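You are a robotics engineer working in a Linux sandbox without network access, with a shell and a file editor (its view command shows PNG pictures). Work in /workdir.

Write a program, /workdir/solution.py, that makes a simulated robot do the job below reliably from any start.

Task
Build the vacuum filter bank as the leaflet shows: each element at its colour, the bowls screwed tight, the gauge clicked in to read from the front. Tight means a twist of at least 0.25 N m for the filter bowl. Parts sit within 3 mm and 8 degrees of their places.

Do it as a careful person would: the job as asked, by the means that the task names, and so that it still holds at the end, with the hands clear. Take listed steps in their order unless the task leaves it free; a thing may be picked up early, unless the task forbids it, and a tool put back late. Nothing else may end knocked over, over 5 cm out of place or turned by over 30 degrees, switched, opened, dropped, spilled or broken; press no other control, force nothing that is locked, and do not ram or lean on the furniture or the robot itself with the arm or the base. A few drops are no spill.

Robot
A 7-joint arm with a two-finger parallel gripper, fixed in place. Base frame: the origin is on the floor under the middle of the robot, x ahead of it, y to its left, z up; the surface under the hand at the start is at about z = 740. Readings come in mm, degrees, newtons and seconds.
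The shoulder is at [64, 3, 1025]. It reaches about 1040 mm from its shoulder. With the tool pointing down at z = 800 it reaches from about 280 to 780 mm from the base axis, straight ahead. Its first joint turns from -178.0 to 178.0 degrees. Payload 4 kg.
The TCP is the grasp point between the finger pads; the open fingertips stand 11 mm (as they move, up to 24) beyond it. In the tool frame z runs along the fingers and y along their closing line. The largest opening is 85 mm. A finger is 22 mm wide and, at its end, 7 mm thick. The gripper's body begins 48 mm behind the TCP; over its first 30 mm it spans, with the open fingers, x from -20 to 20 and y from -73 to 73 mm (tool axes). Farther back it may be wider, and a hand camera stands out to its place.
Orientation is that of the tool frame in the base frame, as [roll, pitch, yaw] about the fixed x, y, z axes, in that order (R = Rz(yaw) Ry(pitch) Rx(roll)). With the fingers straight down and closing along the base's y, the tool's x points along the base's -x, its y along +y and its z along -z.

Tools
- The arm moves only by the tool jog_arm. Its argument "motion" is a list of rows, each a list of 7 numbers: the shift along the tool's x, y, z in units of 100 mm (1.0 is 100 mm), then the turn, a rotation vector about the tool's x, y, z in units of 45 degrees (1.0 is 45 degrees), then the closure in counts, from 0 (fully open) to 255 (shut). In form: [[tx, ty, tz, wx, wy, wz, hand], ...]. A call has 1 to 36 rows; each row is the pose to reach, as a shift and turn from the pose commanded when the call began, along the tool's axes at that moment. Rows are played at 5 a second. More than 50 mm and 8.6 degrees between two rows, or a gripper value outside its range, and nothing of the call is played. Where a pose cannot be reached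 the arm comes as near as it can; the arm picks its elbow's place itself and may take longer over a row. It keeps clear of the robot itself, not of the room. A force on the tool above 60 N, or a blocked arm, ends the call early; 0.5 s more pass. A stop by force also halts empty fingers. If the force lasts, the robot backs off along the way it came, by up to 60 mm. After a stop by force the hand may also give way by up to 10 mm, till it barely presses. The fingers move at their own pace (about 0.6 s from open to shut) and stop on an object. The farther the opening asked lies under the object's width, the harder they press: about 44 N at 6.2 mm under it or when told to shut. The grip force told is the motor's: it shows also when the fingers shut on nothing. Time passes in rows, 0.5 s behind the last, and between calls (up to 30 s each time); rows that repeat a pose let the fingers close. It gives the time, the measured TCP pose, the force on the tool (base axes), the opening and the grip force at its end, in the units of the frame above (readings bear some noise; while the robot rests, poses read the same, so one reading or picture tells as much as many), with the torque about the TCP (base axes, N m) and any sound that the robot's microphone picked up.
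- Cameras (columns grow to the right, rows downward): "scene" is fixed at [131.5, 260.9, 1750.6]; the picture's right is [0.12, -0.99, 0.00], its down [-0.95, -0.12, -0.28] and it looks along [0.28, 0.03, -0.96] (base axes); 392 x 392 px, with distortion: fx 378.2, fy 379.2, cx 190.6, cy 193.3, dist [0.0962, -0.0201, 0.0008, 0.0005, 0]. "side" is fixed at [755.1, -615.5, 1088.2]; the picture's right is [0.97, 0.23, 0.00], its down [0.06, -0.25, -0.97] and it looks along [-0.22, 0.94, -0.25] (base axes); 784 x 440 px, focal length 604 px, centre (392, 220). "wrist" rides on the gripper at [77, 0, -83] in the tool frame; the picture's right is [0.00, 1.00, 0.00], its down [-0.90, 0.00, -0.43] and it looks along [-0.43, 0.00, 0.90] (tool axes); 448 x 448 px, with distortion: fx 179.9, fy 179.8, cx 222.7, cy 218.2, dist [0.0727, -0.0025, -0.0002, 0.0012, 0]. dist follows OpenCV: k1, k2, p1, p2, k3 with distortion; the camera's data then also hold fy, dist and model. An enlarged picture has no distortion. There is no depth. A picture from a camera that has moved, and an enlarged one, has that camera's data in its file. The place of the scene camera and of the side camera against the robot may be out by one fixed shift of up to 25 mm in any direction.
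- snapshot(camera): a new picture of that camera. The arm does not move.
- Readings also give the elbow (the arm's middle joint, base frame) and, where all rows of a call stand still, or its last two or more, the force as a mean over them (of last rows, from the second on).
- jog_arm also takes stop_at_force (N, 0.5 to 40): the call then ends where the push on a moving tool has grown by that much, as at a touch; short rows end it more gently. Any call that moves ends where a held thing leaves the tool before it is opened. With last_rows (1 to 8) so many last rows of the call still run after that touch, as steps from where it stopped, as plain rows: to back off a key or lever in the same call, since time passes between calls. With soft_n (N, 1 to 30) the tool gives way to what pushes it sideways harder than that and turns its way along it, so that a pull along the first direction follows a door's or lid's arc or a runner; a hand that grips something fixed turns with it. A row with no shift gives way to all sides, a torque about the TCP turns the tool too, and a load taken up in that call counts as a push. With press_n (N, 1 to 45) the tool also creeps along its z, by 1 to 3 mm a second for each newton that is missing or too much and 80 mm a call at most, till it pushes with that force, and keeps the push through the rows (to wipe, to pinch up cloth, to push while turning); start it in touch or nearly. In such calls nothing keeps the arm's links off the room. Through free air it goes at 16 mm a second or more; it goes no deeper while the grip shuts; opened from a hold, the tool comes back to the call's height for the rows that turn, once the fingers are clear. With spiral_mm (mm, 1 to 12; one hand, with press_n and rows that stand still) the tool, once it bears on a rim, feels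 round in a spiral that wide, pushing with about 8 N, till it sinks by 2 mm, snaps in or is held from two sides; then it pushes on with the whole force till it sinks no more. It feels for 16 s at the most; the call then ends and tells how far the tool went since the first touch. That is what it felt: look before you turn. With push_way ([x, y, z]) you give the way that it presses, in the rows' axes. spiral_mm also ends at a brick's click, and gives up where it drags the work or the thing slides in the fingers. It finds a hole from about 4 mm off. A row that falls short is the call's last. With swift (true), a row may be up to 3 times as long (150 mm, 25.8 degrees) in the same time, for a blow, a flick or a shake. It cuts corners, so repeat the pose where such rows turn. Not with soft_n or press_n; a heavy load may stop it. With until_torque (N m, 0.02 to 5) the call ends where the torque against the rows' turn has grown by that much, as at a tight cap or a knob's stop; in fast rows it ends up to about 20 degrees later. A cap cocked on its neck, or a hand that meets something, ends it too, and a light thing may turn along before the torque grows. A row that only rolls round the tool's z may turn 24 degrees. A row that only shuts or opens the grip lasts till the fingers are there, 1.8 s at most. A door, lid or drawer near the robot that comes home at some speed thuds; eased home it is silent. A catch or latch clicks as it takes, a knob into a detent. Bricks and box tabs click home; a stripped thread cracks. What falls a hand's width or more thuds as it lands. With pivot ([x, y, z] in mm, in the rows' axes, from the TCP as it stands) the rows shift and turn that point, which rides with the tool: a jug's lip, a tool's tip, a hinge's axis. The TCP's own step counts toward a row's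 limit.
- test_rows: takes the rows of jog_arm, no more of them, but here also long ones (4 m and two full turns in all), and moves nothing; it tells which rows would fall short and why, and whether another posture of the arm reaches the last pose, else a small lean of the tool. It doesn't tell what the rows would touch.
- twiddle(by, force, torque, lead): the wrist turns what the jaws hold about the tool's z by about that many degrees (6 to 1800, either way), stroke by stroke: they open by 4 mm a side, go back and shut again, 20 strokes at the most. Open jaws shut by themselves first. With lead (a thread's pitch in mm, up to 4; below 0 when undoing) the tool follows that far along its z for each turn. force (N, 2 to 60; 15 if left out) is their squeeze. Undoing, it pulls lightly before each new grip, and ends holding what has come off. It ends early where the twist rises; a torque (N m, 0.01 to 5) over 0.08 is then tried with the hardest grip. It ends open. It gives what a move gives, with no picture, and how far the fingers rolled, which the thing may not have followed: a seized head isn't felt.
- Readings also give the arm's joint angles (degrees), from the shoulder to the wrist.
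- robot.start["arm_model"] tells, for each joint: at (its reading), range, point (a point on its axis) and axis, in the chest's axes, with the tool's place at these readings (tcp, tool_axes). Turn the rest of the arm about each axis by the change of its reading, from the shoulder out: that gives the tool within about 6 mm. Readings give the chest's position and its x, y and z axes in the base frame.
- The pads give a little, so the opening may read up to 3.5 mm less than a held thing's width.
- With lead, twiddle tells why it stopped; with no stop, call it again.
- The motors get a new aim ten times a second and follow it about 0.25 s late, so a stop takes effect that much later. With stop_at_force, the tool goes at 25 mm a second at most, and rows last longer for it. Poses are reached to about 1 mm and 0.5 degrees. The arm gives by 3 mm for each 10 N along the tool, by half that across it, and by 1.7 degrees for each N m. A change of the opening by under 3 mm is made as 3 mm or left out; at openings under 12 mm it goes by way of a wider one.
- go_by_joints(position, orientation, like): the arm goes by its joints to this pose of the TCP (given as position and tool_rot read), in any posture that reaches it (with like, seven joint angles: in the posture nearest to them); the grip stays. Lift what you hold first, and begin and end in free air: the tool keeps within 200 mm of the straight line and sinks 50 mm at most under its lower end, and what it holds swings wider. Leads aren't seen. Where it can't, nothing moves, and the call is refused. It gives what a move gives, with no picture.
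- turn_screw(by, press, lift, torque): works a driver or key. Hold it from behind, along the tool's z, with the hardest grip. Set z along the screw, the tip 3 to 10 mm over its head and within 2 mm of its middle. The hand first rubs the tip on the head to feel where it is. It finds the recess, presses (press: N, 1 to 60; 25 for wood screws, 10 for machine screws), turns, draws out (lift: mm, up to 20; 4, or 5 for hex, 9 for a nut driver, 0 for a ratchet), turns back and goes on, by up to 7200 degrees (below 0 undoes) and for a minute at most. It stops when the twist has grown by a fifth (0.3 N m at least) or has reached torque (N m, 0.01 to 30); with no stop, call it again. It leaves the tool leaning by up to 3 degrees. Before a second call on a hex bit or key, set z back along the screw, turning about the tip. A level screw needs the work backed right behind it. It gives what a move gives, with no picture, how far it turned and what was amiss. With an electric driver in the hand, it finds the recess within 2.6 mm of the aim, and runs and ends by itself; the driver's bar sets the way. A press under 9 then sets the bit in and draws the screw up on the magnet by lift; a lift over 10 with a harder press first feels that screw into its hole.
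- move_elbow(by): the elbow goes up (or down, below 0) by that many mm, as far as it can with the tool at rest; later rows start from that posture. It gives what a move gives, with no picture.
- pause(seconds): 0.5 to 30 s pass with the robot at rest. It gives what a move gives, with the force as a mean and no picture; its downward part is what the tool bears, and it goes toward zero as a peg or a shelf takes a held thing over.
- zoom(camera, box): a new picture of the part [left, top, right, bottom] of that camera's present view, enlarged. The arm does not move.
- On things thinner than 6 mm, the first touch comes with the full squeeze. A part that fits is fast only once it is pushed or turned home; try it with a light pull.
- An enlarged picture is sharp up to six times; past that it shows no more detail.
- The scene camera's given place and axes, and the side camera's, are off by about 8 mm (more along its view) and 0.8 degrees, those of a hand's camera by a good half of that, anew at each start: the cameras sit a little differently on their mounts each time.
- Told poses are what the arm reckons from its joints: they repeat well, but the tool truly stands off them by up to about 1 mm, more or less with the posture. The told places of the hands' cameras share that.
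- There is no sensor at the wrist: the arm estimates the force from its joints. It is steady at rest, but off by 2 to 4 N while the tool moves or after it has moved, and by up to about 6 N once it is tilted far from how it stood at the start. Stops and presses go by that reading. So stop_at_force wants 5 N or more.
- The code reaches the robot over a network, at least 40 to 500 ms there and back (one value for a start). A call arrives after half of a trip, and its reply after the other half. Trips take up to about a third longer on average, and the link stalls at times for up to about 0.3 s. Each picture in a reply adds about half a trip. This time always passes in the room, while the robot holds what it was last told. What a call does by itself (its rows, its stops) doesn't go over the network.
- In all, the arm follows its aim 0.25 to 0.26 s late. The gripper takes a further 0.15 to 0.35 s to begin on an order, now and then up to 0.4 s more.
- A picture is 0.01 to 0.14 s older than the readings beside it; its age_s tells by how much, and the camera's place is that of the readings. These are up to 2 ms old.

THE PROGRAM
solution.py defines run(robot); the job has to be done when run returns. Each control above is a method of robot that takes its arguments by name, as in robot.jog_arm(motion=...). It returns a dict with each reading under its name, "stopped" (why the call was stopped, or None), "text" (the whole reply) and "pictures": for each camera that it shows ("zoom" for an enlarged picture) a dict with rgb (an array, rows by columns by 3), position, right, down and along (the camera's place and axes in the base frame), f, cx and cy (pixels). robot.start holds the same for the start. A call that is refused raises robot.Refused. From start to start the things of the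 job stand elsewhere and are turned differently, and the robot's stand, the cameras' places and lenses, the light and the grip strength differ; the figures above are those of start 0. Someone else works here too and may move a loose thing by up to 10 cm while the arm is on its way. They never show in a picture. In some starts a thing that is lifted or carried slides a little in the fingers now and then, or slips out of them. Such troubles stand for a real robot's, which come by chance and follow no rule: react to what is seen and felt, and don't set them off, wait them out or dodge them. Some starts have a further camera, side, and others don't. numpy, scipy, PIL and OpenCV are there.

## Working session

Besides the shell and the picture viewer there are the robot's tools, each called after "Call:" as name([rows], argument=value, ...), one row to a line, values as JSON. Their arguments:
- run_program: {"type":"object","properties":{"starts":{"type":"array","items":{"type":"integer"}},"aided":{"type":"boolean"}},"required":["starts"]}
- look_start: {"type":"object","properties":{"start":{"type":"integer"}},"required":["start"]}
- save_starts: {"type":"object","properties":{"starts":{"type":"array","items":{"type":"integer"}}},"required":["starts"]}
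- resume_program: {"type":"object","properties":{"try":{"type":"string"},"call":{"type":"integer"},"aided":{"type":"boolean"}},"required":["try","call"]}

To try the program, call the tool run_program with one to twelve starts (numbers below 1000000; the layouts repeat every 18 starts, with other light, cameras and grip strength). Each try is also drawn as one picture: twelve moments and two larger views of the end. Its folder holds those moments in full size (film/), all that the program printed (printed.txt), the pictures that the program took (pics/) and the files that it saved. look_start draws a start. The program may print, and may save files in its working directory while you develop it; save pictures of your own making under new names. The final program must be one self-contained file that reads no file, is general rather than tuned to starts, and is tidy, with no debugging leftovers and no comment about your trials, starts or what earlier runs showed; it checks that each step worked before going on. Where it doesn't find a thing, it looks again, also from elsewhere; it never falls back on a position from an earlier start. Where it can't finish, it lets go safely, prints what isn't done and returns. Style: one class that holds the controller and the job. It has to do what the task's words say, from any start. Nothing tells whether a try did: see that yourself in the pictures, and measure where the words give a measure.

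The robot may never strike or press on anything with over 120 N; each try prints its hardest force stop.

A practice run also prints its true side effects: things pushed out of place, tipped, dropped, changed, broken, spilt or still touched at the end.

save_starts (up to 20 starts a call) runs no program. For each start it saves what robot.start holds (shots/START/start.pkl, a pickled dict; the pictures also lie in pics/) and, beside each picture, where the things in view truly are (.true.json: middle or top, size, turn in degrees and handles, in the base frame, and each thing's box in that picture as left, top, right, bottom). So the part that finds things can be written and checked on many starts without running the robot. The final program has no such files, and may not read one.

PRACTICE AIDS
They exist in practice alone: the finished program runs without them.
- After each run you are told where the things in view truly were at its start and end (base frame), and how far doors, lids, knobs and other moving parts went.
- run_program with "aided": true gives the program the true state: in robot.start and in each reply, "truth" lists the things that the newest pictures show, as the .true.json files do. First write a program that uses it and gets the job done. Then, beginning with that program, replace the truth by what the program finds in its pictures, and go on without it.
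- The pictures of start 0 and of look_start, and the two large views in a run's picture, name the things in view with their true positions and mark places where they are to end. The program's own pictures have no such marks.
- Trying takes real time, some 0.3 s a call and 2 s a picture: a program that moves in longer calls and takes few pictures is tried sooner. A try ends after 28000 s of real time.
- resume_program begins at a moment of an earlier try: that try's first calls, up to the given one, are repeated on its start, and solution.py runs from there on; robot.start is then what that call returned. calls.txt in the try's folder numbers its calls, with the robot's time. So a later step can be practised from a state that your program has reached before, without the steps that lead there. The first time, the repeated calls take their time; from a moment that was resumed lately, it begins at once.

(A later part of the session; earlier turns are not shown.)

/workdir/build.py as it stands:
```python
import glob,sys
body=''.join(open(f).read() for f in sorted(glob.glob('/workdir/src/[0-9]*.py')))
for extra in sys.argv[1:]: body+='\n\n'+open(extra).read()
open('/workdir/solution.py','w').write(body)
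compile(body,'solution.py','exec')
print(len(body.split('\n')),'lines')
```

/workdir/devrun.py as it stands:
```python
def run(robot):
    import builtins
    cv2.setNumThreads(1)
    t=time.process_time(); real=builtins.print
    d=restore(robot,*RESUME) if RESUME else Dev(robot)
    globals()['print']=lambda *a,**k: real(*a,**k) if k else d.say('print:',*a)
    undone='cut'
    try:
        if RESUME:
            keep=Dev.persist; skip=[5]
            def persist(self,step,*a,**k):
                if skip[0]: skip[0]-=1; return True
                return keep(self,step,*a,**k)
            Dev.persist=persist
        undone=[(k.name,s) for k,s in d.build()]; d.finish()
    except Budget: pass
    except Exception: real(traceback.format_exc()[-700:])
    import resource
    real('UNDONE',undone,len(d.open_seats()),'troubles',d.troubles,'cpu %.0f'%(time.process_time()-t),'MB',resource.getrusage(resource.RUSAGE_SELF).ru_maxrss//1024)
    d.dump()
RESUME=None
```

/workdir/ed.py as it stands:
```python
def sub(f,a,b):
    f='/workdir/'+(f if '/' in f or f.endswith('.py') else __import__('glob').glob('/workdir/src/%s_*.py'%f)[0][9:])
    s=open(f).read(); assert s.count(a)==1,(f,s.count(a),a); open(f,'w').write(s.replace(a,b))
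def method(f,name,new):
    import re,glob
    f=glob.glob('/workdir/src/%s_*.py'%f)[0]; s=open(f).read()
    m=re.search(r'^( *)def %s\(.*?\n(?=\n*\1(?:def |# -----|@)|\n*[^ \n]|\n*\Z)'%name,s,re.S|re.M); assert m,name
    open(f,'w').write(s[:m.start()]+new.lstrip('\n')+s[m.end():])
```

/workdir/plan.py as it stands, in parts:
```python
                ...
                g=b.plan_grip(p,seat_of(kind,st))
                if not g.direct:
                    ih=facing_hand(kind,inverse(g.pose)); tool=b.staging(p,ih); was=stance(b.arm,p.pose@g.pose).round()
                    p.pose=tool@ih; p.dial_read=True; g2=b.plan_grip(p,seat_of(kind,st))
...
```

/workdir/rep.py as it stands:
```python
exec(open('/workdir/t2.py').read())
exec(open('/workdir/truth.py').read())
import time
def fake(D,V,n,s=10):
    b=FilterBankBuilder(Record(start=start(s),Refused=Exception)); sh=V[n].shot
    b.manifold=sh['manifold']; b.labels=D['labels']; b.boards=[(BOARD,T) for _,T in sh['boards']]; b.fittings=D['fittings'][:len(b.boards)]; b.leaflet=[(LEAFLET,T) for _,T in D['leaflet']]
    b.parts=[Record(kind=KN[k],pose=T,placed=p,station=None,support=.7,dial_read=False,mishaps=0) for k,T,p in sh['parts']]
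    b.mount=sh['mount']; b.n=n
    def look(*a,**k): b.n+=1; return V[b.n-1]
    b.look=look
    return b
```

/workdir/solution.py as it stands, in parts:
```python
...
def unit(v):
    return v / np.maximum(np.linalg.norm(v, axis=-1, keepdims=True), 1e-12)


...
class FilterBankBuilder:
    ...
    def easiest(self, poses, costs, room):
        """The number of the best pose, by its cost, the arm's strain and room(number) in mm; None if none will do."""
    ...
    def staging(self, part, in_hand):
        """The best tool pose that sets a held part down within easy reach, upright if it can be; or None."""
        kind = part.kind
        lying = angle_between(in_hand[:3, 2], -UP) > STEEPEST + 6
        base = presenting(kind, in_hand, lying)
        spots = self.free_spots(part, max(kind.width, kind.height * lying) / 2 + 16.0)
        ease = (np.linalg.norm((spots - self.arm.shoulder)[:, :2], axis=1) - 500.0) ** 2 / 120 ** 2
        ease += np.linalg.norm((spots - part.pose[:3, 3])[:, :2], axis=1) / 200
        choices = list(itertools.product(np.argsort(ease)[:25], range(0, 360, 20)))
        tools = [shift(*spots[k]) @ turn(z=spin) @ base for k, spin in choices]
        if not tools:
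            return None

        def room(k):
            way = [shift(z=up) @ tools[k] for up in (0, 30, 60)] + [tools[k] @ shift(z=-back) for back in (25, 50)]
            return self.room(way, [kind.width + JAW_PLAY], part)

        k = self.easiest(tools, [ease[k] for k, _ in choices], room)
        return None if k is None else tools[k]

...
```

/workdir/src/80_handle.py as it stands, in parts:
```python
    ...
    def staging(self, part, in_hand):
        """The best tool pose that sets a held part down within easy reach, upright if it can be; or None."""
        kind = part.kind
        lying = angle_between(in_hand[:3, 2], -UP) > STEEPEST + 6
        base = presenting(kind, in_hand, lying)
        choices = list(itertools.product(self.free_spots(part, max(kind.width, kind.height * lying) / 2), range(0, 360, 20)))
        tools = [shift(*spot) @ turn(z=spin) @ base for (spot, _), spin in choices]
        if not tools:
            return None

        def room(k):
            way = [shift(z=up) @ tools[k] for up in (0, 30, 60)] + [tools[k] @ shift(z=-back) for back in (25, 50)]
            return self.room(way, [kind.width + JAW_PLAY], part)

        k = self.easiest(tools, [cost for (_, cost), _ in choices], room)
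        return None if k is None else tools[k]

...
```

```bash
cd /workdir && python3 - <<'X'
s=open('plan.py').read()
s=s.replace("if not g.direct:\n","for _ in range(3):\n                    if g.direct: break\n")
open('plan.py','w').write(s)
X
(python3 plan.py 0 3 7 > /tmp/o1 2>&1 &  python3 plan.py 9 14 15 > /tmp/o2 2>&1; wait; cat /tmp/o1 /tmp/o2 | grep -A1 "False\|NO\|FAIL")
```

```text
0 filter bowl from [  3. 685. 785.  -1.   1.  35.] lean 90 to site [203. -71.  34.] [  4. 574. 786.   0.   0.  -4.] then False 0.2s
0 filter bowl from [  4. 577. 786.   1.  15.  -4.] lean 75 to site [225.  15.   8.] [  8. 609. 798. -75.  -2. -88.] then True 0.3s
--
3 filter bowl from [ 16. 692. 785.  -9. -11. -38.] lean 105 to site [197.  -1.  34.] [ 16. 652. 786.   1. -15.   4.] then False 0.1s
3 filter bowl from [ 16. 655. 786.  -0.   0.   4.] lean 90 to site [197. -16.  34.] [ 15. 642. 786.   0.   0.   5.] then False 0.2s
3 filter bowl from [ 15. 642. 786.   0.  -0.   5.] lean 90 to site [197. -16.  34.] [ 15. 642. 786.   0.   0.   5.] then False 0.2s
7 core tube from [ 81. 630. 771.  -7. -13. 152.] lean 75 to site [-420.  -60.    8.] [ 81. 577. 774. -74. -12. -81.] then True 6.7s
--
7 vacuum gauge from [  5. 657. 780.   1.   1. -47.] lean 90 to site [203. -76.  28.] [ 11. 555. 781.   0.   0.   9.] then False 0.3s
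7 vacuum gauge from [ 11. 558. 780.  -2.  15.   9.] lean 75 to site [240. -75.   8.] [  6. 547. 777.  72. -21.  74.] then True 0.7s
--
9 filter bowl from [-57. 704. 785.   7. -12.  28.] lean 105 to site [191.   6.  34.] [-51. 554. 786. -11. -10. -49.] then False 0.3s
9 filter bowl from [-51. 559. 786.  11.  10. -49.] lean 75 to site [ 90. 135.   0.] [-32. 564. 790.  75.   2.  92.] then True 0.5s
--
14 filter bowl from [  6. 650. 785.  -0.   1.   8.] lean 90 to site [207. -59.  34.] [ 10. 590. 786.   0.   0.  10.] then False 0.4s
14 filter bowl from [ 10. 593. 786.  -2.  15.  10.] lean 75 to site [270. -15.   8.] [  9. 618. 798. -75.  -1. -89.] then True 0.6s
15 filter bowl from [  8. 666. 785.  -1.   0.  63.] lean 90 to site [222. -44.  34.] [ 19. 550. 786.   0.   0.   1.] then False 0.3s
15 filter bowl from [ 19. 554. 786.  -0.  15.   1.] lean 75 to site [270. -15.   8.] [ 18. 555. 798. -74.  10. -98.] then True 0.5s
```

```bash
cd /workdir && cat > /tmp/e.py <<'X'
exec(open('/workdir/ed.py').read())
sub('80','''        k = self.easiest(tools, [cost for (_, cost), _ in choices], room)
''','''        outward = np.array([(tool @ in_hand)[:3, 2] @ unit(tool[:3, 3] - self.arm.shoulder) for tool in tools])
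        k = self.easiest(tools, [cost for (_, cost), _ in choices] + 6.0 * lying * np.maximum(outward, 0.0), room)
''')
sub('80','''"""The best tool pose that sets a held part down within easy reach, upright if it can be; or None."""''','''"""The best tool pose that sets a held part down within easy reach, or None.

        The part is stood up if the grip allows it, else laid so that its top does not point away from the robot.
        """''')
X
python3 /tmp/e.py; (python3 plan.py 0 3 7 > /tmp/o1 2>&1 &  python3 plan.py 9 14 15 > /tmp/o2 2>&1; wait; cat /tmp/o1 /tmp/o2 | grep -A1 "False\|NO\|FAIL"); python3 build.py devlog.py devrun.py; python3 -c "import ast;ast.parse(open('solution.py').read())"; python3 -m pyflakes solution.py 2>&1 | head
```

```text
0 filter bowl from [  3. 685. 785.  -1.   1.  35.] lean 90 to site [254. -63.  34.] [  5. 560. 786.   0.   0.  95.] then False 0.3s
0 filter bowl from [  6. 559. 784. -30.  -2.  94.] lean 60 to site [225. -75.   8.] [  1. 539. 801.  59.  10.  99.] then True 0.4s
--
3 filter bowl from [ 16. 692. 785.  -9. -11. -38.] lean 105 to site [181.  49.  34.] [ 15. 642. 786. -15.   1. -95.] then False 0.1s
3 filter bowl from [ 14. 641. 784.  30.  -2. -94.] lean 60 to site [210. -60.   8.] [ 10. 564. 801.  60.  -0.  90.] then True 0.2s
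--
7 vacuum gauge from [  5. 657. 780.   1.   1. -47.] lean 90 to site [195. -51.  28.] [ 10. 547. 781.   0.   0. -90.] then False 0.2s
7 vacuum gauge from [  9. 547. 779.  30.   0. -89.] lean 60 to site [210. -60.   8.] [ 10. 547. 780.  60.   0.  90.] then True 0.5s
--
9 filter bowl from [-57. 704. 785.   7. -12.  28.] lean 105 to site [247. -26.  34.] [-49. 548. 786.  15.  -0.  89.] then False 0.3s
9 filter bowl from [-49. 548. 786. -15.   0.  89.] lean 75 to site [210. -90.   8.] [-59. 484. 798.  74.  11.  99.] then True 0.5s
--
14 filter bowl from [  6. 650. 785.  -0.   1.   8.] lean 90 to site [236. -97.  34.] [ 10. 533. 786.   0.   0.  90.] then False 0.3s
14 filter bowl from [ 10. 533. 784. -30.   0.  90.] lean 60 to site [210. -75.   8.] [  7. 534. 801.  60.   3.  93.] then True 0.4s
15 filter bowl from [  8. 666. 785.  -1.   0.  63.] lean 90 to site [214.   7.  34.] [ 18. 536. 786.   0.   0. -98.] then False 0.3s
15 filter bowl from [ 17. 535. 784.  30.  -4. -97.] lean 60 to site [225. -15.   8.] [ 20. 532. 801.  59.  11. 100.] then True 0.4s
1939 lines
python3.13: No module named pyflakes
```

Call:
run_program(starts=[18,20,21,22,25,26,27,30,31,32,33,35])

```text
start 18: the program ran to its end; ended at 936 s after 369 calls; force stops 0; side effects: none; picture: runs/041_start18/film.png
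truly, at the start (base frame, mm): filter manifold middle [506.0, 237.0, 770.0], turned -49.0 degrees; seal ring middle [161.0, 450.0, 760.0], turned 135.0 degrees; core tube middle [108.0, 366.0, 765.0], turned -77.0 degrees; white filter element middle [408.0, 395.0, 769.0], turned -43.0 degrees; seal ring middle [221.0, 390.0, 760.0], turned 135.0 degrees; core tube middle [292.0, 401.0, 773.0], turned -47.0 degrees; yellow filter element middle [251.0, 578.0, 769.0], turned 135.0 degrees; seal ring middle [281.0, 330.0, 760.0], turned 135.0 degrees; core tube middle [419.0, 134.0, 765.0], turned -105.0 degrees; green filter element middle [324.0, 494.0, 769.0], turned 135.0 degrees; filter bowl middle [684.0, 98.0, 782.0], turned 135.0 degrees; filter bowl middle [734.0, 31.0, 773.0], turned 38.0 degrees; filter bowl middle [810.0, -43.0, 773.0], turned -131.0 degrees; vacuum gauge middle [670.0, -37.0, 768.0], turned -45.0 degrees; leaflet middle [705.0, 443.0, 873.0], turned -50.0 degrees; parts board middle [267.0, 437.0, 750.0], turned -45.0 degrees
truly, at the end (base frame, mm): filter manifold middle [506.0, 237.0, 770.0], turned -49.0 degrees; seal ring middle [490.0, 254.0, 772.0], turned 35.0 degrees; core tube middle [541.0, 197.0, 810.0], turned -1.0 degrees; white filter element middle [438.0, 313.0, 806.0], turned -164.0 degrees; seal ring middle [541.0, 197.0, 772.0], turned 148.0 degrees; core tube middle [490.0, 255.0, 810.0], turned 159.0 degrees; yellow filter element middle [491.0, 255.0, 806.0], turned -29.0 degrees; seal ring middle [440.0, 313.0, 772.0], turned 59.0 degrees; core tube middle [439.0, 313.0, 810.0], turned 161.0 degrees; green filter element middle [332.0, 461.0, 769.0], turned 140.0 degrees; filter bowl middle [684.0, 98.0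, 782.0], turned 135.0 degrees; filter bowl middle [734.0, 31.0, 773.0], turned 38.0 degrees; filter bowl middle [810.0, -43.0, 773.0], turned -131.0 degrees; vacuum gauge middle [670.0, -37.0, 768.0], turned -45.0 degrees; parts board middle [706.0, -1.0, 751.0], turned -45.0 degrees
UNDONE [('core tube', 2), ('filter element', 2), ('filter bowl', 0), ('filter bowl', 1), ('filter bowl', 2), ('vacuum gauge', 3)] 6 troubles 8 cpu 267 MB 184

start 20: the program ran to its end; ended at 1205 s after 456 calls; force stops 0; side effects: none; picture: runs/041_start20/film.png
truly, at the start (base frame, mm): filter manifold middle [373.0, 312.0, 770.0], turned -51.0 degrees; seal ring middle [54.0, 556.0, 760.0], turned 135.0 degrees; core tube middle [37.0, 503.0, 773.0], turned 36.0 degrees; white filter element middle [257.0, 548.0, 769.0], turned 78.0 degrees; seal ring middle [115.0, 496.0, 760.0], turned 135.0 degrees; core tube middle [146.0, 561.0, 773.0], turned -121.0 degrees; yellow filter element middle [134.0, 678.0, 769.0], turned 144.0 degrees; seal ring middle [175.0, 436.0, 760.0], turned 135.0 degrees; core tube middle [248.0, 298.0, 765.0], turned 51.0 degrees; green filter element middle [218.0, 600.0, 769.0], turned 135.0 degrees; filter bowl middle [590.0, 211.0, 782.0], turned 132.0 degrees; filter bowl middle [641.0, 140.0, 773.0], turned -85.0 degrees; filter bowl middle [703.0, 84.0, 782.0], turned 132.0 degrees; vacuum gauge middle [582.0, 103.0, 762.0], turned -4.0 degrees; parts board middle [605.0, 111.0, 751.0], turned -48.0 degrees
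truly, at the end (base frame, mm): filter manifold middle [373.0, 315.0, 770.0], turned -50.0 degrees; seal ring middle [358.0, 333.0, 772.0], turned -108.0 degrees; core tube middle [407.0, 274.0, 810.0], turned 106.0 degrees; white filter element middle [309.0, 392.0, 806.0], turned -58.0 degrees; seal ring middle [308.0, 393.0, 772.0], turned 43.0 degrees; core tube middle [309.0, 392.0, 810.0], turned 86.0 degrees; yellow filter element middle [358.0, 332.0, 806.0], turned -24.0 degrees; seal ring middle [407.0, 274.0, 772.0], turned 119.0 degrees; core tube middle [358.0, 333.0, 810.0], turned -74.0 degrees; green filter element middle [407.0, 274.0, 806.0], turned -144.0 degrees; filter bowl middle [309.0, 392.0, 809.0], turned 29.0 degrees; filter bowl middle [407.0, 274.0, 809.0], turned 63.0 degrees; filter bowl middle [358.0, 333.0, 809.0], turned 43.0 degrees; vacuum gauge middle [448.0, 226.0, 791.0], turned -50.0 degrees; parts board middle [605.0, 111.0, 751.0], turned -48.0 degrees
UNDONE [] 0 troubles 1 cpu 226 MB 154

start 21: the program ran to its end; ended at 1358 s after 543 calls; force stops 0; side effects: none; picture: runs/041_start21/film.png
truly, at the start (base frame, mm): filter manifold middle [514.0, 305.0, 770.0], turned -47.0 degrees; seal ring middle [196.0, 556.0, 760.0], turned 135.0 degrees; core tube middle [98.0, 601.0, 765.0], turned 133.0 degrees; white filter element middle [419.0, 540.0, 769.0], turned 135.0 degrees; seal ring middle [256.0, 496.0, 760.0], turned 135.0 degrees; core tube middle [349.0, 515.0, 773.0], turned -108.0 degrees; yellow filter element middle [302.0, 637.0, 769.0], turned -5.0 degrees; seal ring middle [316.0, 436.0, 760.0], turned 135.0 degrees; core tube middle [499.0, 538.0, 765.0], turned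 -57.0 degrees; green filter element middle [359.0, 600.0, 769.0], turned 135.0 degrees; filter bowl middle [715.0, 198.0, 773.0], turned -22.0 degrees; filter bowl middle [759.0, 132.0, 782.0], turned 137.0 degrees; filter bowl middle [821.0, 74.0, 782.0], turned 137.0 degrees; vacuum gauge middle [700.0, 85.0, 765.0], turned -31.0 degrees; parts board middle [303.0, 543.0, 750.0], turned -45.0 degrees
truly, at the end (base frame, mm): filter manifold middle [514.0, 305.0, 770.0], turned -47.0 degrees; seal ring middle [498.0, 322.0, 772.0], turned 57.0 degrees; core tube middle [497.0, 323.0, 810.0], turned -34.0 degrees; white filter element middle [446.0, 379.0, 806.0], turned 12.0 degrees; seal ring middle [445.0, 378.0, 772.0], turned -46.0 degrees; core tube middle [446.0, 379.0, 810.0], turned 142.0 degrees; yellow filter element middle [497.0, 323.0, 806.0], turned -170.0 degrees; seal ring middle [549.0, 266.0, 772.0], turned 144.0 degrees; core tube middle [550.0, 266.0, 810.0], turned 44.0 degrees; green filter element middle [550.0, 266.0, 806.0], turned -129.0 degrees; filter bowl middle [550.0, 266.0, 809.0], turned -1.0 degrees; filter bowl middle [445.0, 379.0, 809.0], turned 98.0 degrees; filter bowl middle [497.0, 322.0, 809.0], turned 72.0 degrees; vacuum gauge middle [592.0, 219.0, 791.0], turned -48.0 degrees; parts board middle [722.0, 92.0, 751.0], turned -43.0 degrees
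UNDONE [] 0 troubles 2 cpu 197 MB 158

start 22: the program ran to its end; ended at 1904 s after 766 calls; force stops 0; side effects: none; picture: runs/041_start22/film.png
truly, at the start (base frame, mm): filter manifold middle [423.0, 355.0, 770.0], turned -41.0 degrees; seal ring middle [90.0, 592.0, 760.0], turned 135.0 degrees; core tube middle [258.0, 727.0, 747.0], turned 135.0 degrees; white filter element middle [346.0, 546.0, 769.0], turned -121.0 degrees; seal ring middle [150.0, 532.0, 760.0], turned 135.0 degrees; core tube middle [201.0, 622.0, 773.0], turned -126.0 degrees; yellow filter element middle [150.0, 737.0, 765.0], turned 112.0 degrees; seal ring middle [210.0, 472.0, 760.0], turned 135.0 degrees; core tube middle [391.0, 607.0, 765.0], turned -41.0 degrees; green filter element middle [274.0, 610.0, 769.0], turned -38.0 degrees; filter bowl middle [606.0, 234.0, 773.0], turned -124.0 degrees; filter bowl middle [678.0, 174.0, 782.0], turned 145.0 degrees; filter bowl middle [747.0, 125.0, 782.0], turned 145.0 degrees; vacuum gauge middle [622.0, 123.0, 765.0], turned -79.0 degrees; parts board middle [197.0, 578.0, 750.0], turned -45.0 degrees
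truly, at the end (base frame, mm): filter manifold middle [423.0, 355.0, 770.0], turned -41.0 degrees; seal ring middle [405.0, 370.0, 772.0], turned -101.0 degrees; core tube middle [463.0, 320.0, 810.0], turned 41.0 degrees; white filter element middle [348.0, 422.0, 806.0], turned 99.0 degrees; seal ring middle [348.0, 421.0, 772.0], turned 46.0 degrees; core tube middle [348.0, 422.0, 810.0], turned 103.0 degrees; yellow filter element middle [406.0, 371.0, 806.0], turned 8.0 degrees; seal ring middle [463.0, 320.0, 772.0], turned -109.0 degrees; core tube middle [406.0, 371.0, 810.0], turned 174.0 degrees; green filter element middle [463.0, 319.0, 806.0], turned 167.0 degrees; filter bowl middle [584.0, 248.0, 773.0], turned 148.0 degrees; filter bowl middle [348.0, 422.0, 809.0], turned 65.0 degrees; filter bowl middle [405.0, 371.0, 809.0], turned 50.0 degrees; vacuum gauge middle [622.0, 123.0, 765.0], turned -79.0 degrees; parts board middle [646.0, 130.0, 751.0], turned -35.0 degrees; leaflet middle [684.0, 554.0, 873.0], turned -35.0 degrees
UNDONE cut 2 troubles 4 cpu 407 MB 209

start 25: the program ran to its end; ended at 1264 s after 505 calls; force stops 1, the hardest at 60 N; side effects: none; picture: runs/041_start25/film.png
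truly, at the start (base frame, mm): filter manifold middle [501.0, 298.0, 770.0], turned -48.0 degrees; seal ring middle [161.0, 521.0, 760.0], turned 135.0 degrees; core tube middle [158.0, 623.0, 747.0], turned -127.0 degrees; white filter element middle [384.0, 504.0, 769.0], turned 135.0 degrees; seal ring middle [221.0, 461.0, 760.0], turned 135.0 degrees; core tube middle [257.0, 544.0, 773.0], turned -113.0 degrees; yellow filter element middle [295.0, 617.0, 769.0], turned -83.0 degrees; seal ring middle [281.0, 401.0, 760.0], turned 135.0 degrees; core tube middle [179.0, 393.0, 765.0], turned 65.0 degrees; green filter element middle [324.0, 564.0, 769.0], turned 135.0 degrees; filter bowl middle [679.0, 173.0, 782.0], turned 138.0 degrees; filter bowl middle [742.0, 115.0, 782.0], turned 138.0 degrees; filter bowl middle [805.0, 58.0, 782.0], turned 138.0 degrees; vacuum gauge middle [708.0, 65.0, 768.0], turned -42.0 degrees; parts board middle [705.0, 75.0, 751.0], turned -42.0 degrees; leaflet middle [709.0, 540.0, 873.0], turned -45.0 degrees
truly, at the end (base frame, mm): filter manifold middle [501.0, 298.0, 770.0], turned -48.0 degrees; seal ring middle [485.0, 316.0, 772.0], turned -54.0 degrees; core tube middle [537.0, 259.0, 810.0], turned -172.0 degrees; white filter element middle [434.0, 373.0, 806.0], turned 13.0 degrees; seal ring middle [434.0, 373.0, 772.0], turned -27.0 degrees; core tube middle [433.0, 373.0, 810.0], turned 110.0 degrees; yellow filter element middle [485.0, 315.0, 806.0], turned 109.0 degrees; seal ring middle [537.0, 259.0, 772.0], turned 144.0 degrees; core tube middle [485.0, 315.0, 810.0], turned -88.0 degrees; green filter element middle [537.0, 259.0, 806.0], turned -136.0 degrees; filter bowl middle [536.0, 259.0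, 809.0], turned -86.0 degrees; filter bowl middle [433.0, 373.0, 809.0], turned 66.0 degrees; filter bowl middle [485.0, 316.0, 809.0], turned -10.0 degrees; vacuum gauge middle [579.0, 212.0, 791.0], turned -47.0 degrees; parts board middle [705.0, 75.0, 751.0], turned -42.0 degrees
UNDONE [] 0 troubles 1 cpu 194 MB 152

start 26: the program ran to its end; ended at 1285 s after 488 calls; force stops 0; side effects: none; picture: runs/041_start26/film.png
truly, at the start (base frame, mm): filter manifold middle [479.0, 17.0, 770.0], turned -90.0 degrees; seal ring middle [382.0, 405.0, 760.0], turned 90.0 degrees; core tube middle [450.0, 489.0, 765.0], turned 178.0 degrees; white filter element middle [528.0, 235.0, 769.0], turned 90.0 degrees; seal ring middle [382.0, 320.0, 760.0], turned 90.0 degrees; core tube middle [478.0, 301.0, 773.0], turned -178.0 degrees; yellow filter element middle [533.0, 432.0, 769.0], turned 5.0 degrees; seal ring middle [382.0, 235.0, 760.0], turned 90.0 degrees; core tube middle [630.0, 185.0, 765.0], turned 113.0 degrees; green filter element middle [528.0, 320.0, 769.0], turned 90.0 degrees; filter bowl middle [472.0, -198.0, 773.0], turned 123.0 degrees; filter bowl middle [493.0, -303.0, 782.0], turned 97.0 degrees; filter bowl middle [503.0, -387.0, 782.0], turned 97.0 degrees; vacuum gauge middle [389.0, -315.0, 768.0], turned -83.0 degrees; parts board middle [448.0, 320.0, 750.0], turned -90.0 degrees
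truly, at the end (base frame, mm): filter manifold middle [478.0, 17.0, 770.0], turned -90.0 degrees; seal ring middle [478.0, 41.0, 772.0], turned -127.0 degrees; core tube middle [477.0, 41.0, 810.0], turned -16.0 degrees; white filter element middle [477.0, 118.0, 806.0], turned -57.0 degrees; seal ring middle [477.0, 118.0, 772.0], turned 14.0 degrees; core tube middle [478.0, 118.0, 810.0], turned 32.0 degrees; yellow filter element middle [478.0, 41.0, 806.0], turned -164.0 degrees; seal ring middle [478.0, -36.0, 772.0], turned -167.0 degrees; core tube middle [479.0, -36.0, 810.0], turned -113.0 degrees; green filter element middle [479.0, -35.0, 806.0], turned -163.0 degrees; filter bowl middle [478.0, -36.0, 809.0], turned -178.0 degrees; filter bowl middle [478.0, 41.0, 809.0], turned 14.0 degrees; filter bowl middle [477.0, 118.0, 809.0], turned 31.0 degrees; vacuum gauge middle [479.0, -99.0, 791.0], turned -90.0 degrees; parts board middle [438.0, -309.0, 751.0], turned -83.0 degrees; leaflet middle [780.0, -49.0, 873.0], turned -93.0 degrees
UNDONE [] 0 troubles 3 cpu 190 MB 154

start 27: the program ran to its end; ended at 1322 s after 494 calls; force stops 0; side effects: none; picture: runs/041_start27/film.png
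truly, at the start (base frame, mm): filter manifold middle [410.0, -197.0, 770.0], turned 90.0 degrees; seal ring middle [338.0, 204.0, 760.0], turned 88.0 degrees; core tube middle [235.0, 137.0, 765.0], turned -72.0 degrees; white filter element middle [485.0, 54.0, 769.0], turned 129.0 degrees; seal ring middle [335.0, 119.0, 760.0], turned 88.0 degrees; core tube middle [414.0, 159.0, 773.0], turned -111.0 degrees; yellow filter element middle [483.0, 239.0, 769.0], turned -75.0 degrees; seal ring middle [332.0, 34.0, 760.0], turned 88.0 degrees; core tube middle [555.0, -72.0, 765.0], turned 12.0 degrees; green filter element middle [481.0, 114.0, 769.0], turned 88.0 degrees; filter bowl middle [453.0, -415.0, 782.0], turned 90.0 degrees; filter bowl middle [453.0, -500.0, 782.0], turned 90.0 degrees; filter bowl middle [435.0, -586.0, 773.0], turned -29.0 degrees; vacuum gauge middle [348.0, -500.0, 768.0], turned -90.0 degrees; parts board middle [401.0, 116.0, 750.0], turned -92.0 degrees
truly, at the end (base frame, mm): filter manifold middle [407.0, -197.0, 770.0], turned 91.0 degrees; seal ring middle [407.0, -220.0, 772.0], turned 154.0 degrees; core tube middle [407.0, -221.0, 810.0], turned 107.0 degrees; white filter element middle [409.0, -298.0, 806.0], turned 176.0 degrees; seal ring middle [408.0, -297.0, 772.0], turned -166.0 degrees; core tube middle [408.0, -298.0, 810.0], turned -49.0 degrees; yellow filter element middle [408.0, -221.0, 806.0], turned 92.0 degrees; seal ring middle [405.0, -143.0, 772.0], turned 6.0 degrees; core tube middle [406.0, -143.0, 810.0], turned -121.0 degrees; green filter element middle [406.0, -143.0, 806.0], turned -75.0 degrees; filter bowl middle [407.0, -221.0, 809.0], turned -21.0 degrees; filter bowl middle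 [408.0, -298.0, 809.0], turned -145.0 degrees; filter bowl middle [406.0, -144.0, 809.0], turned 132.0 degrees; vacuum gauge middle [405.0, -81.0, 791.0], turned 90.0 degrees; parts board middle [401.0, 116.0, 750.0], turned -92.0 degrees; leaflet middle [723.0, -181.0, 873.0], turned -80.0 degrees
UNDONE [] 0 troubles 0 cpu 234 MB 159

start 30: the program ran to its end; ended at 1164 s after 408 calls; force stops 0; side effects: none; picture: runs/041_start30/film.png
truly, at the start (base frame, mm): filter manifold middle [421.0, 290.0, 770.0], turned -38.0 degrees; seal ring middle [90.0, 521.0, 760.0], turned 135.0 degrees; core tube middle [413.0, 706.0, 765.0], turned 149.0 degrees; white filter element middle [281.0, 516.0, 769.0], turned 69.0 degrees; seal ring middle [150.0, 461.0, 760.0], turned 135.0 degrees; core tube middle [224.0, 486.0, 773.0], turned 131.0 degrees; yellow filter element middle [158.0, 640.0, 769.0], turned 160.0 degrees; seal ring middle [210.0, 401.0, 760.0], turned 135.0 degrees; core tube middle [425.0, 496.0, 765.0], turned -120.0 degrees; green filter element middle [253.0, 564.0, 769.0], turned 135.0 degrees; filter bowl middle [614.0, 168.0, 782.0], turned 135.0 degrees; filter bowl middle [674.0, 108.0, 782.0], turned 135.0 degrees; filter bowl middle [734.0, 48.0, 782.0], turned 135.0 degrees; vacuum gauge middle [600.0, 34.0, 768.0], turned -45.0 degrees; parts board middle [197.0, 508.0, 750.0], turned -45.0 degrees
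truly, at the end (base frame, mm): filter manifold middle [421.0, 290.0, 770.0], turned -38.0 degrees; seal ring middle [402.0, 304.0, 772.0], turned 51.0 degrees; core tube middle [413.0, 706.0, 765.0], turned 149.0 degrees; white filter element middle [281.0, 516.0, 769.0], turned 69.0 degrees; seal ring middle [341.0, 352.0, 772.0], turned -37.0 degrees; core tube middle [341.0, 352.0, 810.0], turned 3.0 degrees; yellow filter element middle [157.0, 640.0, 769.0], turned 160.0 degrees; seal ring middle [462.0, 257.0, 772.0], turned -96.0 degrees; core tube middle [418.0, 616.0, 747.0], turned -135.0 degrees; green filter element middle [253.0, 564.0, 769.0], turned 135.0 degrees; filter bowl middle [614.0, 168.0, 782.0], turned 135.0 degrees; filter bowl middle [674.0, 108.0, 782.0], turned 135.0 degrees; filter bowl middle [734.0, 48.0, 782.0], turned 135.0 degrees; vacuum gauge middle [600.0, 34.0, 768.0], turned -45.0 degrees; parts board middle [635.0, 69.0, 751.0], turned -45.0 degrees
UNDONE [('core tube', 1), ('core tube', 2), ('filter element', 0), ('filter element', 1), ('filter element', 2), ('filter bowl', 0), ('filter bowl', 1), ('filter bowl', 2), ('vacuum gauge', 3)] 9 troubles 14 cpu 337 MB 184

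start 31: the program ran to its end; ended at 1901 s after 700 calls; force stops 0; side effects: none; picture: runs/041_start31/film.png
truly, at the start (base frame, mm): filter manifold middle [485.0, 427.0, 770.0], turned -47.0 degrees; seal ring middle [125.0, 627.0, 760.0], turned 135.0 degrees; core tube middle [146.0, 537.0, 773.0], turned -110.0 degrees; white filter element middle [342.0, 622.0, 769.0], turned -122.0 degrees; seal ring middle [185.0, 567.0, 760.0], turned 135.0 degrees; core tube middle [219.0, 609.0, 773.0], turned -111.0 degrees; yellow filter element middle [206.0, 749.0, 769.0], turned 52.0 degrees; seal ring middle [245.0, 507.0, 760.0], turned 135.0 degrees; core tube middle [303.0, 356.0, 765.0], turned -17.0 degrees; green filter element middle [289.0, 670.0, 769.0], turned 135.0 degrees; filter bowl middle [637.0, 261.0, 782.0], turned 137.0 degrees; filter bowl middle [698.0, 203.0, 782.0], turned 137.0 degrees; filter bowl middle [760.0, 144.0, 782.0], turned 137.0 degrees; vacuum gauge middle [649.0, 153.0, 765.0], turned -146.0 degrees; parts board middle [232.0, 614.0, 750.0], turned -45.0 degrees
truly, at the end (base frame, mm): filter manifold middle [485.0, 427.0, 770.0], turned -47.0 degrees; seal ring middle [416.0, 500.0, 772.0], turned -70.0 degrees; core tube middle [469.0, 444.0, 810.0], turned 79.0 degrees; white filter element middle [417.0, 502.0, 806.0], turned 111.0 degrees; seal ring middle [469.0, 445.0, 772.0], turned 140.0 degrees; core tube middle [417.0, 501.0, 810.0], turned 113.0 degrees; yellow filter element middle [469.0, 444.0, 806.0], turned -70.0 degrees; seal ring middle [522.0, 389.0, 772.0], turned -94.0 degrees; core tube middle [522.0, 389.0, 810.0], turned 100.0 degrees; green filter element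 middle [523.0, 388.0, 806.0], turned -121.0 degrees; filter bowl middle [637.0, 261.0, 782.0], turned 137.0 degrees; filter bowl middle [698.0, 203.0, 782.0], turned 137.0 degrees; filter bowl middle [760.0, 144.0, 782.0], turned 137.0 degrees; vacuum gauge middle [649.0, 153.0, 765.0], turned -146.0 degrees; parts board middle [661.0, 163.0, 751.0], turned -43.0 degrees; leaflet middle [684.0, 596.0, 873.0], turned -49.0 degrees
UNDONE cut 5 troubles 3 cpu 523 MB 215

start 32: the program ran to its end; ended at 833 s after 278 calls; force stops 0; side effects: none; picture: runs/041_start32/film.png
truly, at the start (base frame, mm): filter manifold middle [472.0, 267.0, 770.0], turned -39.0 degrees; seal ring middle [125.0, 486.0, 760.0], turned 135.0 degrees; core tube middle [268.0, 648.0, 747.0], turned -43.0 degrees; white filter element middle [375.0, 442.0, 769.0], turned 83.0 degrees; seal ring middle [185.0, 426.0, 760.0], turned 135.0 degrees; core tube middle [185.0, 501.0, 773.0], turned 4.0 degrees; yellow filter element middle [259.0, 542.0, 769.0], turned 169.0 degrees; seal ring middle [245.0, 366.0, 760.0], turned 135.0 degrees; core tube middle [351.0, 212.0, 765.0], turned -37.0 degrees; green filter element middle [305.0, 499.0, 769.0], turned -135.0 degrees; filter bowl middle [649.0, 133.0, 782.0], turned 135.0 degrees; filter bowl middle [693.0, 69.0, 773.0], turned 14.0 degrees; filter bowl middle [769.0, 13.0, 782.0], turned 135.0 degrees; vacuum gauge middle [635.0, -1.0, 768.0], turned -45.0 degrees; parts board middle [232.0, 472.0, 750.0], turned -45.0 degrees
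truly, at the end (base frame, mm): filter manifold middle [472.0, 267.0, 770.0], turned -39.0 degrees; seal ring middle [513.0, 234.0, 772.0], turned -126.0 degrees; core tube middle [268.0, 648.0, 747.0], turned -43.0 degrees; white filter element middle [376.0, 442.0, 769.0], turned 83.0 degrees; seal ring middle [393.0, 329.0, 772.0], turned -37.0 degrees; core tube middle [453.0, 282.0, 810.0], turned -153.0 degrees; yellow filter element middle [260.0, 541.0, 769.0], turned 169.0 degrees; seal ring middle [454.0, 282.0, 772.0], turned -80.0 degrees; core tube middle [393.0, 330.0, 810.0], turned -130.0 degrees; green filter element middle [306.0, 498.0, 769.0], turned -134.0 degrees; filter bowl middle [649.0, 133.0, 782.0], turned 135.0 degrees; filter bowl middle [693.0, 69.0, 773.0], turned 14.0 degrees; filter bowl middle [769.0, 13.0, 782.0], turned 135.0 degrees; vacuum gauge middle [635.0, -1.0, 768.0], turned -45.0 degrees; parts board middle [670.0, 34.0, 751.0], turned -45.0 degrees
UNDONE [('core tube', 2), ('filter element', 0), ('filter element', 1), ('filter element', 2), ('filter bowl', 0), ('filter bowl', 1), ('filter bowl', 2), ('vacuum gauge', 3)] 8 troubles 8 cpu 288 MB 163

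start 33: the program ran to its end; ended at 1192 s after 455 calls; force stops 0; side effects: none; picture: runs/041_start33/film.png
truly, at the start (base frame, mm): filter manifold middle [390.0, 341.0, 770.0], turned -39.0 degrees; seal ring middle [54.0, 556.0, 760.0], turned 135.0 degrees; core tube middle [175.0, 680.0, 773.0], turned -55.0 degrees; white filter element middle [278.0, 540.0, 769.0], turned 135.0 degrees; seal ring middle [115.0, 496.0, 760.0], turned 135.0 degrees; core tube middle [201.0, 523.0, 773.0], turned -64.0 degrees; yellow filter element middle [29.0, 661.0, 761.0], turned -150.0 degrees; seal ring middle [175.0, 436.0, 760.0], turned 135.0 degrees; core tube middle [319.0, 274.0, 765.0], turned -174.0 degrees; green filter element middle [218.0, 600.0, 769.0], turned 135.0 degrees; filter bowl middle [578.0, 204.0, 782.0], turned 135.0 degrees; filter bowl middle [639.0, 144.0, 782.0], turned 135.0 degrees; filter bowl middle [715.0, 84.0, 773.0], turned 71.0 degrees; vacuum gauge middle [564.0, 69.0, 768.0], turned -45.0 degrees; parts board middle [161.0, 543.0, 750.0], turned -45.0 degrees
truly, at the end (base frame, mm): filter manifold middle [390.0, 341.0, 770.0], turned -39.0 degrees; seal ring middle [371.0, 357.0, 772.0], turned 65.0 degrees; core tube middle [431.0, 308.0, 810.0], turned 26.0 degrees; white filter element middle [312.0, 404.0, 806.0], turned 11.0 degrees; seal ring middle [312.0, 405.0, 772.0], turned -49.0 degrees; core tube middle [312.0, 405.0, 810.0], turned 167.0 degrees; yellow filter element middle [372.0, 356.0, 806.0], turned 49.0 degrees; seal ring middle [431.0, 308.0, 772.0], turned -99.0 degrees; core tube middle [371.0, 356.0, 810.0], turned 58.0 degrees; green filter element middle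 [431.0, 308.0, 806.0], turned -129.0 degrees; filter bowl middle [371.0, 356.0, 809.0], turned 27.0 degrees; filter bowl middle [311.0, 405.0, 809.0], turned 61.0 degrees; filter bowl middle [431.0, 308.0, 809.0], turned 76.0 degrees; vacuum gauge middle [480.0, 268.0, 791.0], turned -38.0 degrees; parts board middle [600.0, 105.0, 751.0], turned -45.0 degrees; leaflet middle [651.0, 534.0, 873.0], turned -42.0 degrees
UNDONE [] 0 troubles 1 cpu 204 MB 155

start 35: the program ran to its end; ended at 1157 s after 459 calls; force stops 0; side effects: none; picture: runs/041_start35/film.png
truly, at the start (base frame, mm): filter manifold middle [447.0, -51.0, 770.0], turned -86.0 degrees; seal ring middle [382.0, 355.0, 760.0], turned 90.0 degrees; core tube middle [277.0, 265.0, 765.0], turned -79.0 degrees; white filter element middle [546.0, 145.0, 769.0], turned 114.0 degrees; seal ring middle [382.0, 270.0, 760.0], turned 90.0 degrees; core tube middle [435.0, 309.0, 773.0], turned 136.0 degrees; yellow filter element middle [488.0, 452.0, 761.0], turned -152.0 degrees; seal ring middle [382.0, 185.0, 760.0], turned 90.0 degrees; core tube middle [300.0, 25.0, 765.0], turned -39.0 degrees; green filter element middle [528.0, 270.0, 769.0], turned 90.0 degrees; filter bowl middle [503.0, -265.0, 782.0], turned 90.0 degrees; filter bowl middle [504.0, -361.0, 773.0], turned -21.0 degrees; filter bowl middle [503.0, -435.0, 782.0], turned 90.0 degrees; vacuum gauge middle [398.0, -350.0, 768.0], turned -90.0 degrees; parts board middle [448.0, -350.0, 751.0], turned -90.0 degrees; leaflet middle [757.0, -28.0, 873.0], turned -102.0 degrees
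truly, at the end (base frame, mm): filter manifold middle [447.0, -50.0, 770.0], turned -86.0 degrees; seal ring middle [445.0, -26.0, 772.0], turned -148.0 degrees; core tube middle [445.0, -26.0, 810.0], turned 91.0 degrees; white filter element middle [439.0, 50.0, 806.0], turned 0.0 degrees; seal ring middle [439.0, 50.0, 772.0], turned -85.0 degrees; core tube middle [440.0, 50.0, 810.0], turned -9.0 degrees; yellow filter element middle [446.0, -26.0, 806.0], turned 30.0 degrees; seal ring middle [451.0, -104.0, 772.0], turned -138.0 degrees; core tube middle [452.0, -103.0, 810.0], turned 116.0 degrees; green filter element middle [451.0, -103.0, 806.0], turned -168.0 degrees; filter bowl middle [445.0, -26.0, 809.0], turned -17.0 degrees; filter bowl middle [451.0, -103.0, 809.0], turned -132.0 degrees; filter bowl middle [439.0, 50.0, 809.0], turned 24.0 degrees; vacuum gauge middle [456.0, -166.0, 791.0], turned -86.0 degrees; parts board middle [448.0, -350.0, 751.0], turned -90.0 degrees; leaflet middle [757.0, -28.0, 873.0], turned -102.0 degrees
UNDONE [] 0 troubles 1 cpu 166 MB 160
```

```bash
cd /workdir; cp solution.py /tmp/sol_041.py; for s in 18 20 21 22 25 26 30 31 32 33 35; do echo "--- $s"; grep "TROUBLE\|stopped.*60\|left the tool" runs/041_start$s/log.txt | cut -c1-170; done; grep -h "leaflet" runs/041_*/log.txt | cut -c1-80
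```

```text
--- 18
[ 596 c244 #81] !! TROUBLE in install : the core tube is not on its spigot
[ 915 c367 #140] !! TROUBLE in install : no way to take the core tube
[ 921 c368 #140] !! TROUBLE in install : no way to take the core tube
[ 921 c368 #140] !! TROUBLE in install : no way to take the core tube
[ 921 c368 #140] !! TROUBLE in install : no way to take the core tube
[ 921 c368 #140] !! TROUBLE in install : no way to take the core tube
[ 921 c368 #140] !! TROUBLE in install : no way to take the core tube
[ 921 c368 #140] !! TROUBLE in install : no way to take the core tube
--- 20
[1145 c428 #102] !! TROUBLE in install : the manifold is not where it was
--- 21
[ 684 c276 #85] !! TROUBLE in install : the jaws did not shut on the filter element
[1071 c425 #109] !! TROUBLE in install : the filter bowl is not where it was
--- 22
[ 436 c162 #67] !! TROUBLE in install : a move ended early (out of reach)
[ 636 c249 #89]    ! [303.7, 511.3, 916.8] F [-0.8, -0.4, 0.5] w 4.0 heard: thud | stopped in row 11: the held thing left the tool; the commanded pose is now the measured
[ 636 c249 #89] !! TROUBLE in install : the core tube has left the hand
[1285 c509 #210]    ! [310.6, 505.9, 915.5] F [0.6, -1.0, 1.6] w 4.0 heard: thud | stopped in row 11: the held thing left the tool; the commanded pose is now the measured
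[1285 c509 #210] !! TROUBLE in install : the core tube has left the hand
[1541 c631 #238]    ! [414.0, 440.5, 909.2] F [-0.8, -1.3, 1.1] w 20.8 heard: thud | stopped in row 13: the held thing left the tool; the commanded pose is now the measur
[1541 c631 #238] !! TROUBLE in install : the filter element has left the hand
--- 25
[ 529 c204 #67]    ! [162.8, 556.5, 845.3] F [1.7, -1.0, -2.1] w 27.0 the forearm leant on something, up to 35 N | hardest press of base, trunk or arm so far: 35 N | stop
[ 529 c204 #67] !! TROUBLE in install : a move ended early (stopped in row 4: the force on the tool passed its limit at 60 N (the readings are from after the stop); the c
[ 529 c204 #67] print: trouble: a move ended early (stopped in row 4: the force on the tool passed its limit at 60 N (the readings are from after the stop); the commanded
--- 26
[ 610 c228 #81]    ! [517.5, 199.1, 910.0] F [0.7, 0.8, -0.3] w 20.8 heard: thud | stopped in row 10: the held thing left the tool; the commanded pose is now the measured
[ 610 c228 #81] !! TROUBLE in install : the filter element has left the hand
[ 761 c289 #97] !! TROUBLE in install : the jaws did not shut on the filter bowl
[1044 c391 #107] !! TROUBLE in install : the filter bowl is not where it was
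--- 30
[ 549 c193 #71]    ! [426.9, 464.6, 917.7] F [1.4, -2.0, -0.4] w 3.1 heard: thud | stopped in row 8: the held thing left the tool; the commanded pose is now the measured 
[ 549 c193 #71] !! TROUBLE in install : the core tube has left the hand
[1044 c369 #157] !! TROUBLE in install : no core tube is to be seen
[1149 c407 #176] !! TROUBLE in install : no way to take the core tube
[1149 c407 #176] !! TROUBLE in install : no way to take the core tube
[1149 c407 #176] !! TROUBLE in install : no way to take the core tube
[1149 c407 #176] !! TROUBLE in install : no way to take the core tube
[1149 c407 #176] !! TROUBLE in install : no way to take the core tube
[1149 c407 #176] !! TROUBLE in install : no way to take the core tube
[1149 c407 #176] !! TROUBLE in install : no way to take the core tube
[1149 c407 #176] !! TROUBLE in install : no way to take the core tube
[1149 c407 #176] !! TROUBLE in install : no way to take the core tube
[1149 c407 #176] !! TROUBLE in install : no way to take the core tube
[1149 c407 #176] !! TROUBLE in install : no way to take the core tube
[1149 c407 #176] !! TROUBLE in install : no way to take the core tube
--- 31
[ 824 c328 #102] !! TROUBLE in install : the filter element is not home
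[1290 c491 #183] !! TROUBLE in install : no filter element is to be seen
[1739 c647 #261] !! TROUBLE in install : no filter element is to be seen
--- 32
[ 602 c209 #75] !! TROUBLE in install : the core tube is not where it was
[ 818 c277 #107] !! TROUBLE in install : no way to take the core tube
[ 818 c277 #107] !! TROUBLE in install : no way to take the core tube
[ 818 c277 #107] !! TROUBLE in install : no way to take the core tube
[ 818 c277 #107] !! TROUBLE in install : no way to take the core tube
[ 818 c277 #107] !! TROUBLE in install : no way to take the core tube
[ 818 c277 #107] !! TROUBLE in install : no way to take the core tube
[ 818 c277 #107] !! TROUBLE in install : no way to take the core tube
--- 33
[ 908 c337 #87] !! TROUBLE in install : the filter bowl is not where it was
--- 35
[ 928 c361 #92] !! TROUBLE in install : the filter bowl is not where it was
[  86 c26 #11] leaflet None [(array([572., 466.]), -51)]
[ 128 c22 #9] leaflet 0.6153369668326036 [(array([574., 478.]), -59)]
[  79 c22 #9] leaflet 0.5806509571835226 [(array([679., 532.]), -59)]
[  78 c22 #9] leaflet 0.6545519288912443 [(array([631., 481.]), -34)]
[  78 c22 #9] leaflet 0.5971674800960907 [(array([647., 476.]), -44)]
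[  92 c26 #11] leaflet 0.6734319882045711 [(array([693., -45.]), -93)]
[ 138 c24 #9] leaflet 0.584956607110735 [(array([ 632., -197.]), -79)]
[  82 c22 #9] leaflet 0.5604076646213791 [(array([566., 498.]), -44)]
[  91 c26 #11] leaflet None [(array([613., 533.]), -49)]
[  81 c22 #9] leaflet 0.6156978459568827 [(array([599., 512.]), -64)]
[ 115 c22 #9] leaflet 0.6245523006424938 [(array([589., 464.]), -42)]
[  86 c24 #9] leaflet 0.5985398560645259 [(array([671.,  -9.]), -103)]
```

```bash
cd /workdir && cat > lg <<'X'
#!/bin/bash
# lg RUN from to
awk -v a=$2 -v b=$3 '{t=substr($0,2,4)+0; if (t>=a && t<=b) print}' /workdir/runs/$1/log.txt | grep -v "print:\|twist by" | cut -c1-${4:-210}
X
chmod +x lg; ./lg 041_start25 505 570 420; echo; ./lg 041_start22 415 470 330
```

```text
[ 507 c195 #66] set_down core tube
[ 515 c198 #67] hold 0.71 foot moved [-0.0, 0.07, 0.06] y 0.02 swing [-0.0, 0.0, -0.0] w 14.8 27.1
[ 524 c201 #67]    ! [204.8, 542.1, 784.9] F [0.9, 0.3, -0.1] w 14.8 stopped in row 12: TOUCH
[ 528 c203 #67]    ! [161.3, 556.0, 797.3] F [2.6, -1.5, -1.4] w 27.0 the forearm leant on something, up to 34 N | hardest press of base, trunk or arm so far: 34 N
[ 529 c204 #67]    ! [162.8, 556.5, 845.3] F [1.7, -1.0, -2.1] w 27.0 the forearm leant on something, up to 35 N | hardest press of base, trunk or arm so far: 35 N | stops so far: 1, the hardest at 60 N | stopped in row 4: the force on the tool passed its limit at 60 N (the readings are from after the stop); the commanded pose i
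[ 529 c204 #67] !! TROUBLE in install : a move ended early (stopped in row 4: the force on the tool passed its limit at 60 N (the readings are from after the stop); the commanded pose is now the measured one)
[ 531 c205 #67]    ! [162.4, 556.6, 895.3] F [2.1, -0.2, -2.7] w 27.0 the forearm leant on something, up to 6 N | hardest press of base, trunk or arm so far: 35 N | stops so far: 1, the hardest at 60 N
[ 531 c205 #67] == install core tube 2
[ 536 c206 #67]    ! [203.3, 464.2, 1035.1] F [1.1, -0.2, -2.4] w 27.0 hardest press of base, trunk or arm so far: 35 N | stops so far: 1, the hardest at 60 N
[ 539 c208 #68]    ! [248.8, 446.5, 886.5] F [0.2, -0.6, 1.3] w 27.0 hardest press of base, trunk or arm so far: 35 N | stops so far: 1, the hardest at 60 N
[ 543 c210 #69]    ! [154.0, 477.0, 887.8] F [1.4, -2.2, -0.4] w 27.0 hardest press of base, trunk or arm so far: 35 N | stops so far: 1, the hardest at 60 N
[ 543 c211 #70] examine core tube [225. 535. 771.] -> ([225.3, 534.6, 773.0], 'tilt', 0.0, 0.75, None, False, False)
[ 543 c211 #70] survey: boards [(True, array([267., 508.])), (False, array([705.,  75.]))] lacking [0, 0, 0, 0, 0]
[ 543 c211 #70] grip core tube at [225. 535. 748.] stance [73, 560, 799, 0, 0, 4] lean 0 w 16.0 True 0.3s
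[ 548 c212 #70]    ! [225.5, 534.4, 884.3] F [0.7, -1.3, -1.0] w 27.0 hardest press of base, trunk or arm so far: 35 N | stops so far: 1, the hardest at 60 N
[ 548 c213 #71] confirm 0.85 [0.3, 0.6, -0.0]
[ 552 c214 #71]    ! [226.3, 535.3, 821.8] F [1.4, -0.9, -0.4] w 27.0 hardest press of base, trunk or arm so far: 35 N | stops so far: 1, the hardest at 60 N
[ 555 c215 #71]    ! [225.9, 535.0, 799.6] F [2.0, -1.3, -0.4] w 27.0 hardest press of base, trunk or arm so far: 35 N | stops so far: 1, the hardest at 60 N
[ 556 c216 #71]    ! [225.8, 535.0, 799.7] F [1.9, -1.4, -0.1] w 14.8 hardest press of base, trunk or arm so far: 35 N | stops so far: 1, the hardest at 60 N
[ 556 c217 #72] ref moved 0.73 [-0.48, 0.19, 0.03] w 14.8 26.7
[ 559 c218 #72]    ! [226.0, 534.7, 824.1] F [2.3, -0.9, -2.4] w 14.8 hardest press of base, trunk or arm so far: 35 N | stops so far: 1, the hardest at 60 N
[ 564 c219 #72]    ! [536.5, 260.4, 917.3] F [0.2, -0.9, -1.2] w 14.8 hardest press of base, trunk or arm so far: 35 N | stops so far: 1, the hardest at 60 N
[ 564 c220 #73] hold 0.55 foot moved [-0.0, -0.0, 0.04] y 0.05 swing [-0.0, -0.0, 0.0] w 14.8 26.3
[ 564 c220 #73] track 0.94 [-0.1, -0.1, 0.0] [0.0, -0.0, 0.1]
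[ 566 c221 #73]    ! [535.1, 259.6, 871.5] F [0.6, -0.2, -1.2] w 14.8 hardest press of base, trunk or arm so far: 35 N | stops so far: 1, the hardest at 60 N
[ 566 c222 #74] hold 0.47 foot moved [-0.0, -0.02, 0.01] y 0.03 swing [0.0, -0.0, 0.0] w 14.8 27.2
[ 566 c222 #74] track 0.88 [-0.0, -0.1, -0.1] [-0.0, -0.0, 0.0]
[ 568 c223 #74]    ! [536.1, 258.9, 866.9] F [0.0, -0.6, 0.1] w 14.8 hardest press of base, trunk or arm so far: 35 N | stops so far: 1, the hardest at 60 N
[ 569 c224 #74]    ! [535.6, 259.9, 856.8] F [0.3, -0.3, 0.8] w 14.8 hardest press of base, trunk or arm so far: 35 N | stops so far: 1, the hardest at 60 N

[ 415 c151 #66] hold 0.85 foot moved [-0.06, 0.02, 0.12] y 18.6 swing [0.0, -0.1, 0.0] w 9.1 23.0
[ 415 c151 #66] track 0.79 [0.2, 0.0, -0.2] [-0.0, -0.0, 0.0]
[ 433 c161 #67] track 0.87 [-0.1, -0.2, 0.1] [-0.0, -0.0, -0.1]
[ 433 c161 #67] measure seal ring 1 False 0.44 [0.5, -0.2, -1.0] [0.8, 0.1, 0.0]
[ 436 c162 #67]    ! [401.8, 372.4, 844.3] F [-0.2, -1.8, 1.8] w 43.2 out of reach, approached as far as the arm can: row 7 (row 7: joint 6, 7 at its end (1 is at the shoulder); short by 2.0 mm and 7.0 degrees)
[ 436 c162 #67] !! TROUBLE in install : a move ended early (out of reach)
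[ 438 c163 #67] unfold
[ 439 c164 #67]    ! [402.1, 370.2, 921.4] F [-0.7, -1.4, 1.2] w 43.2 out of reach, approached as far as the arm can: row 3 (row 3: joint 6, 7 at its end (1 is at the shoulder); short by 33.0 mm and 0.0 degrees)
[ 449 c165 #67] == install seal ring 2
[ 449 c165 #67] grip seal ring at [209. 472. 758.] stance [69, 502, 778, 31, 8, 14] lean 0.0 w 9.0 True 0.2s
[ 452 c167 #68] confirm 0.88 [0.2, -0.1, -0.0]
[ 460 c171 #69] ref moved 0.75 [-0.63, -1.45, 0.09] w 9.1 22.7
[ 469 c174 #70] hold 0.74 foot moved [0.12, 0.07, 0.06] y -18.49 swing [-0.5, 0.4, 0.0] w 9.1 22.7
[ 469 c174 #70] track 0.9 [0.2, 0.3, -0.0] [-0.0, -0.0, -0.0]
```

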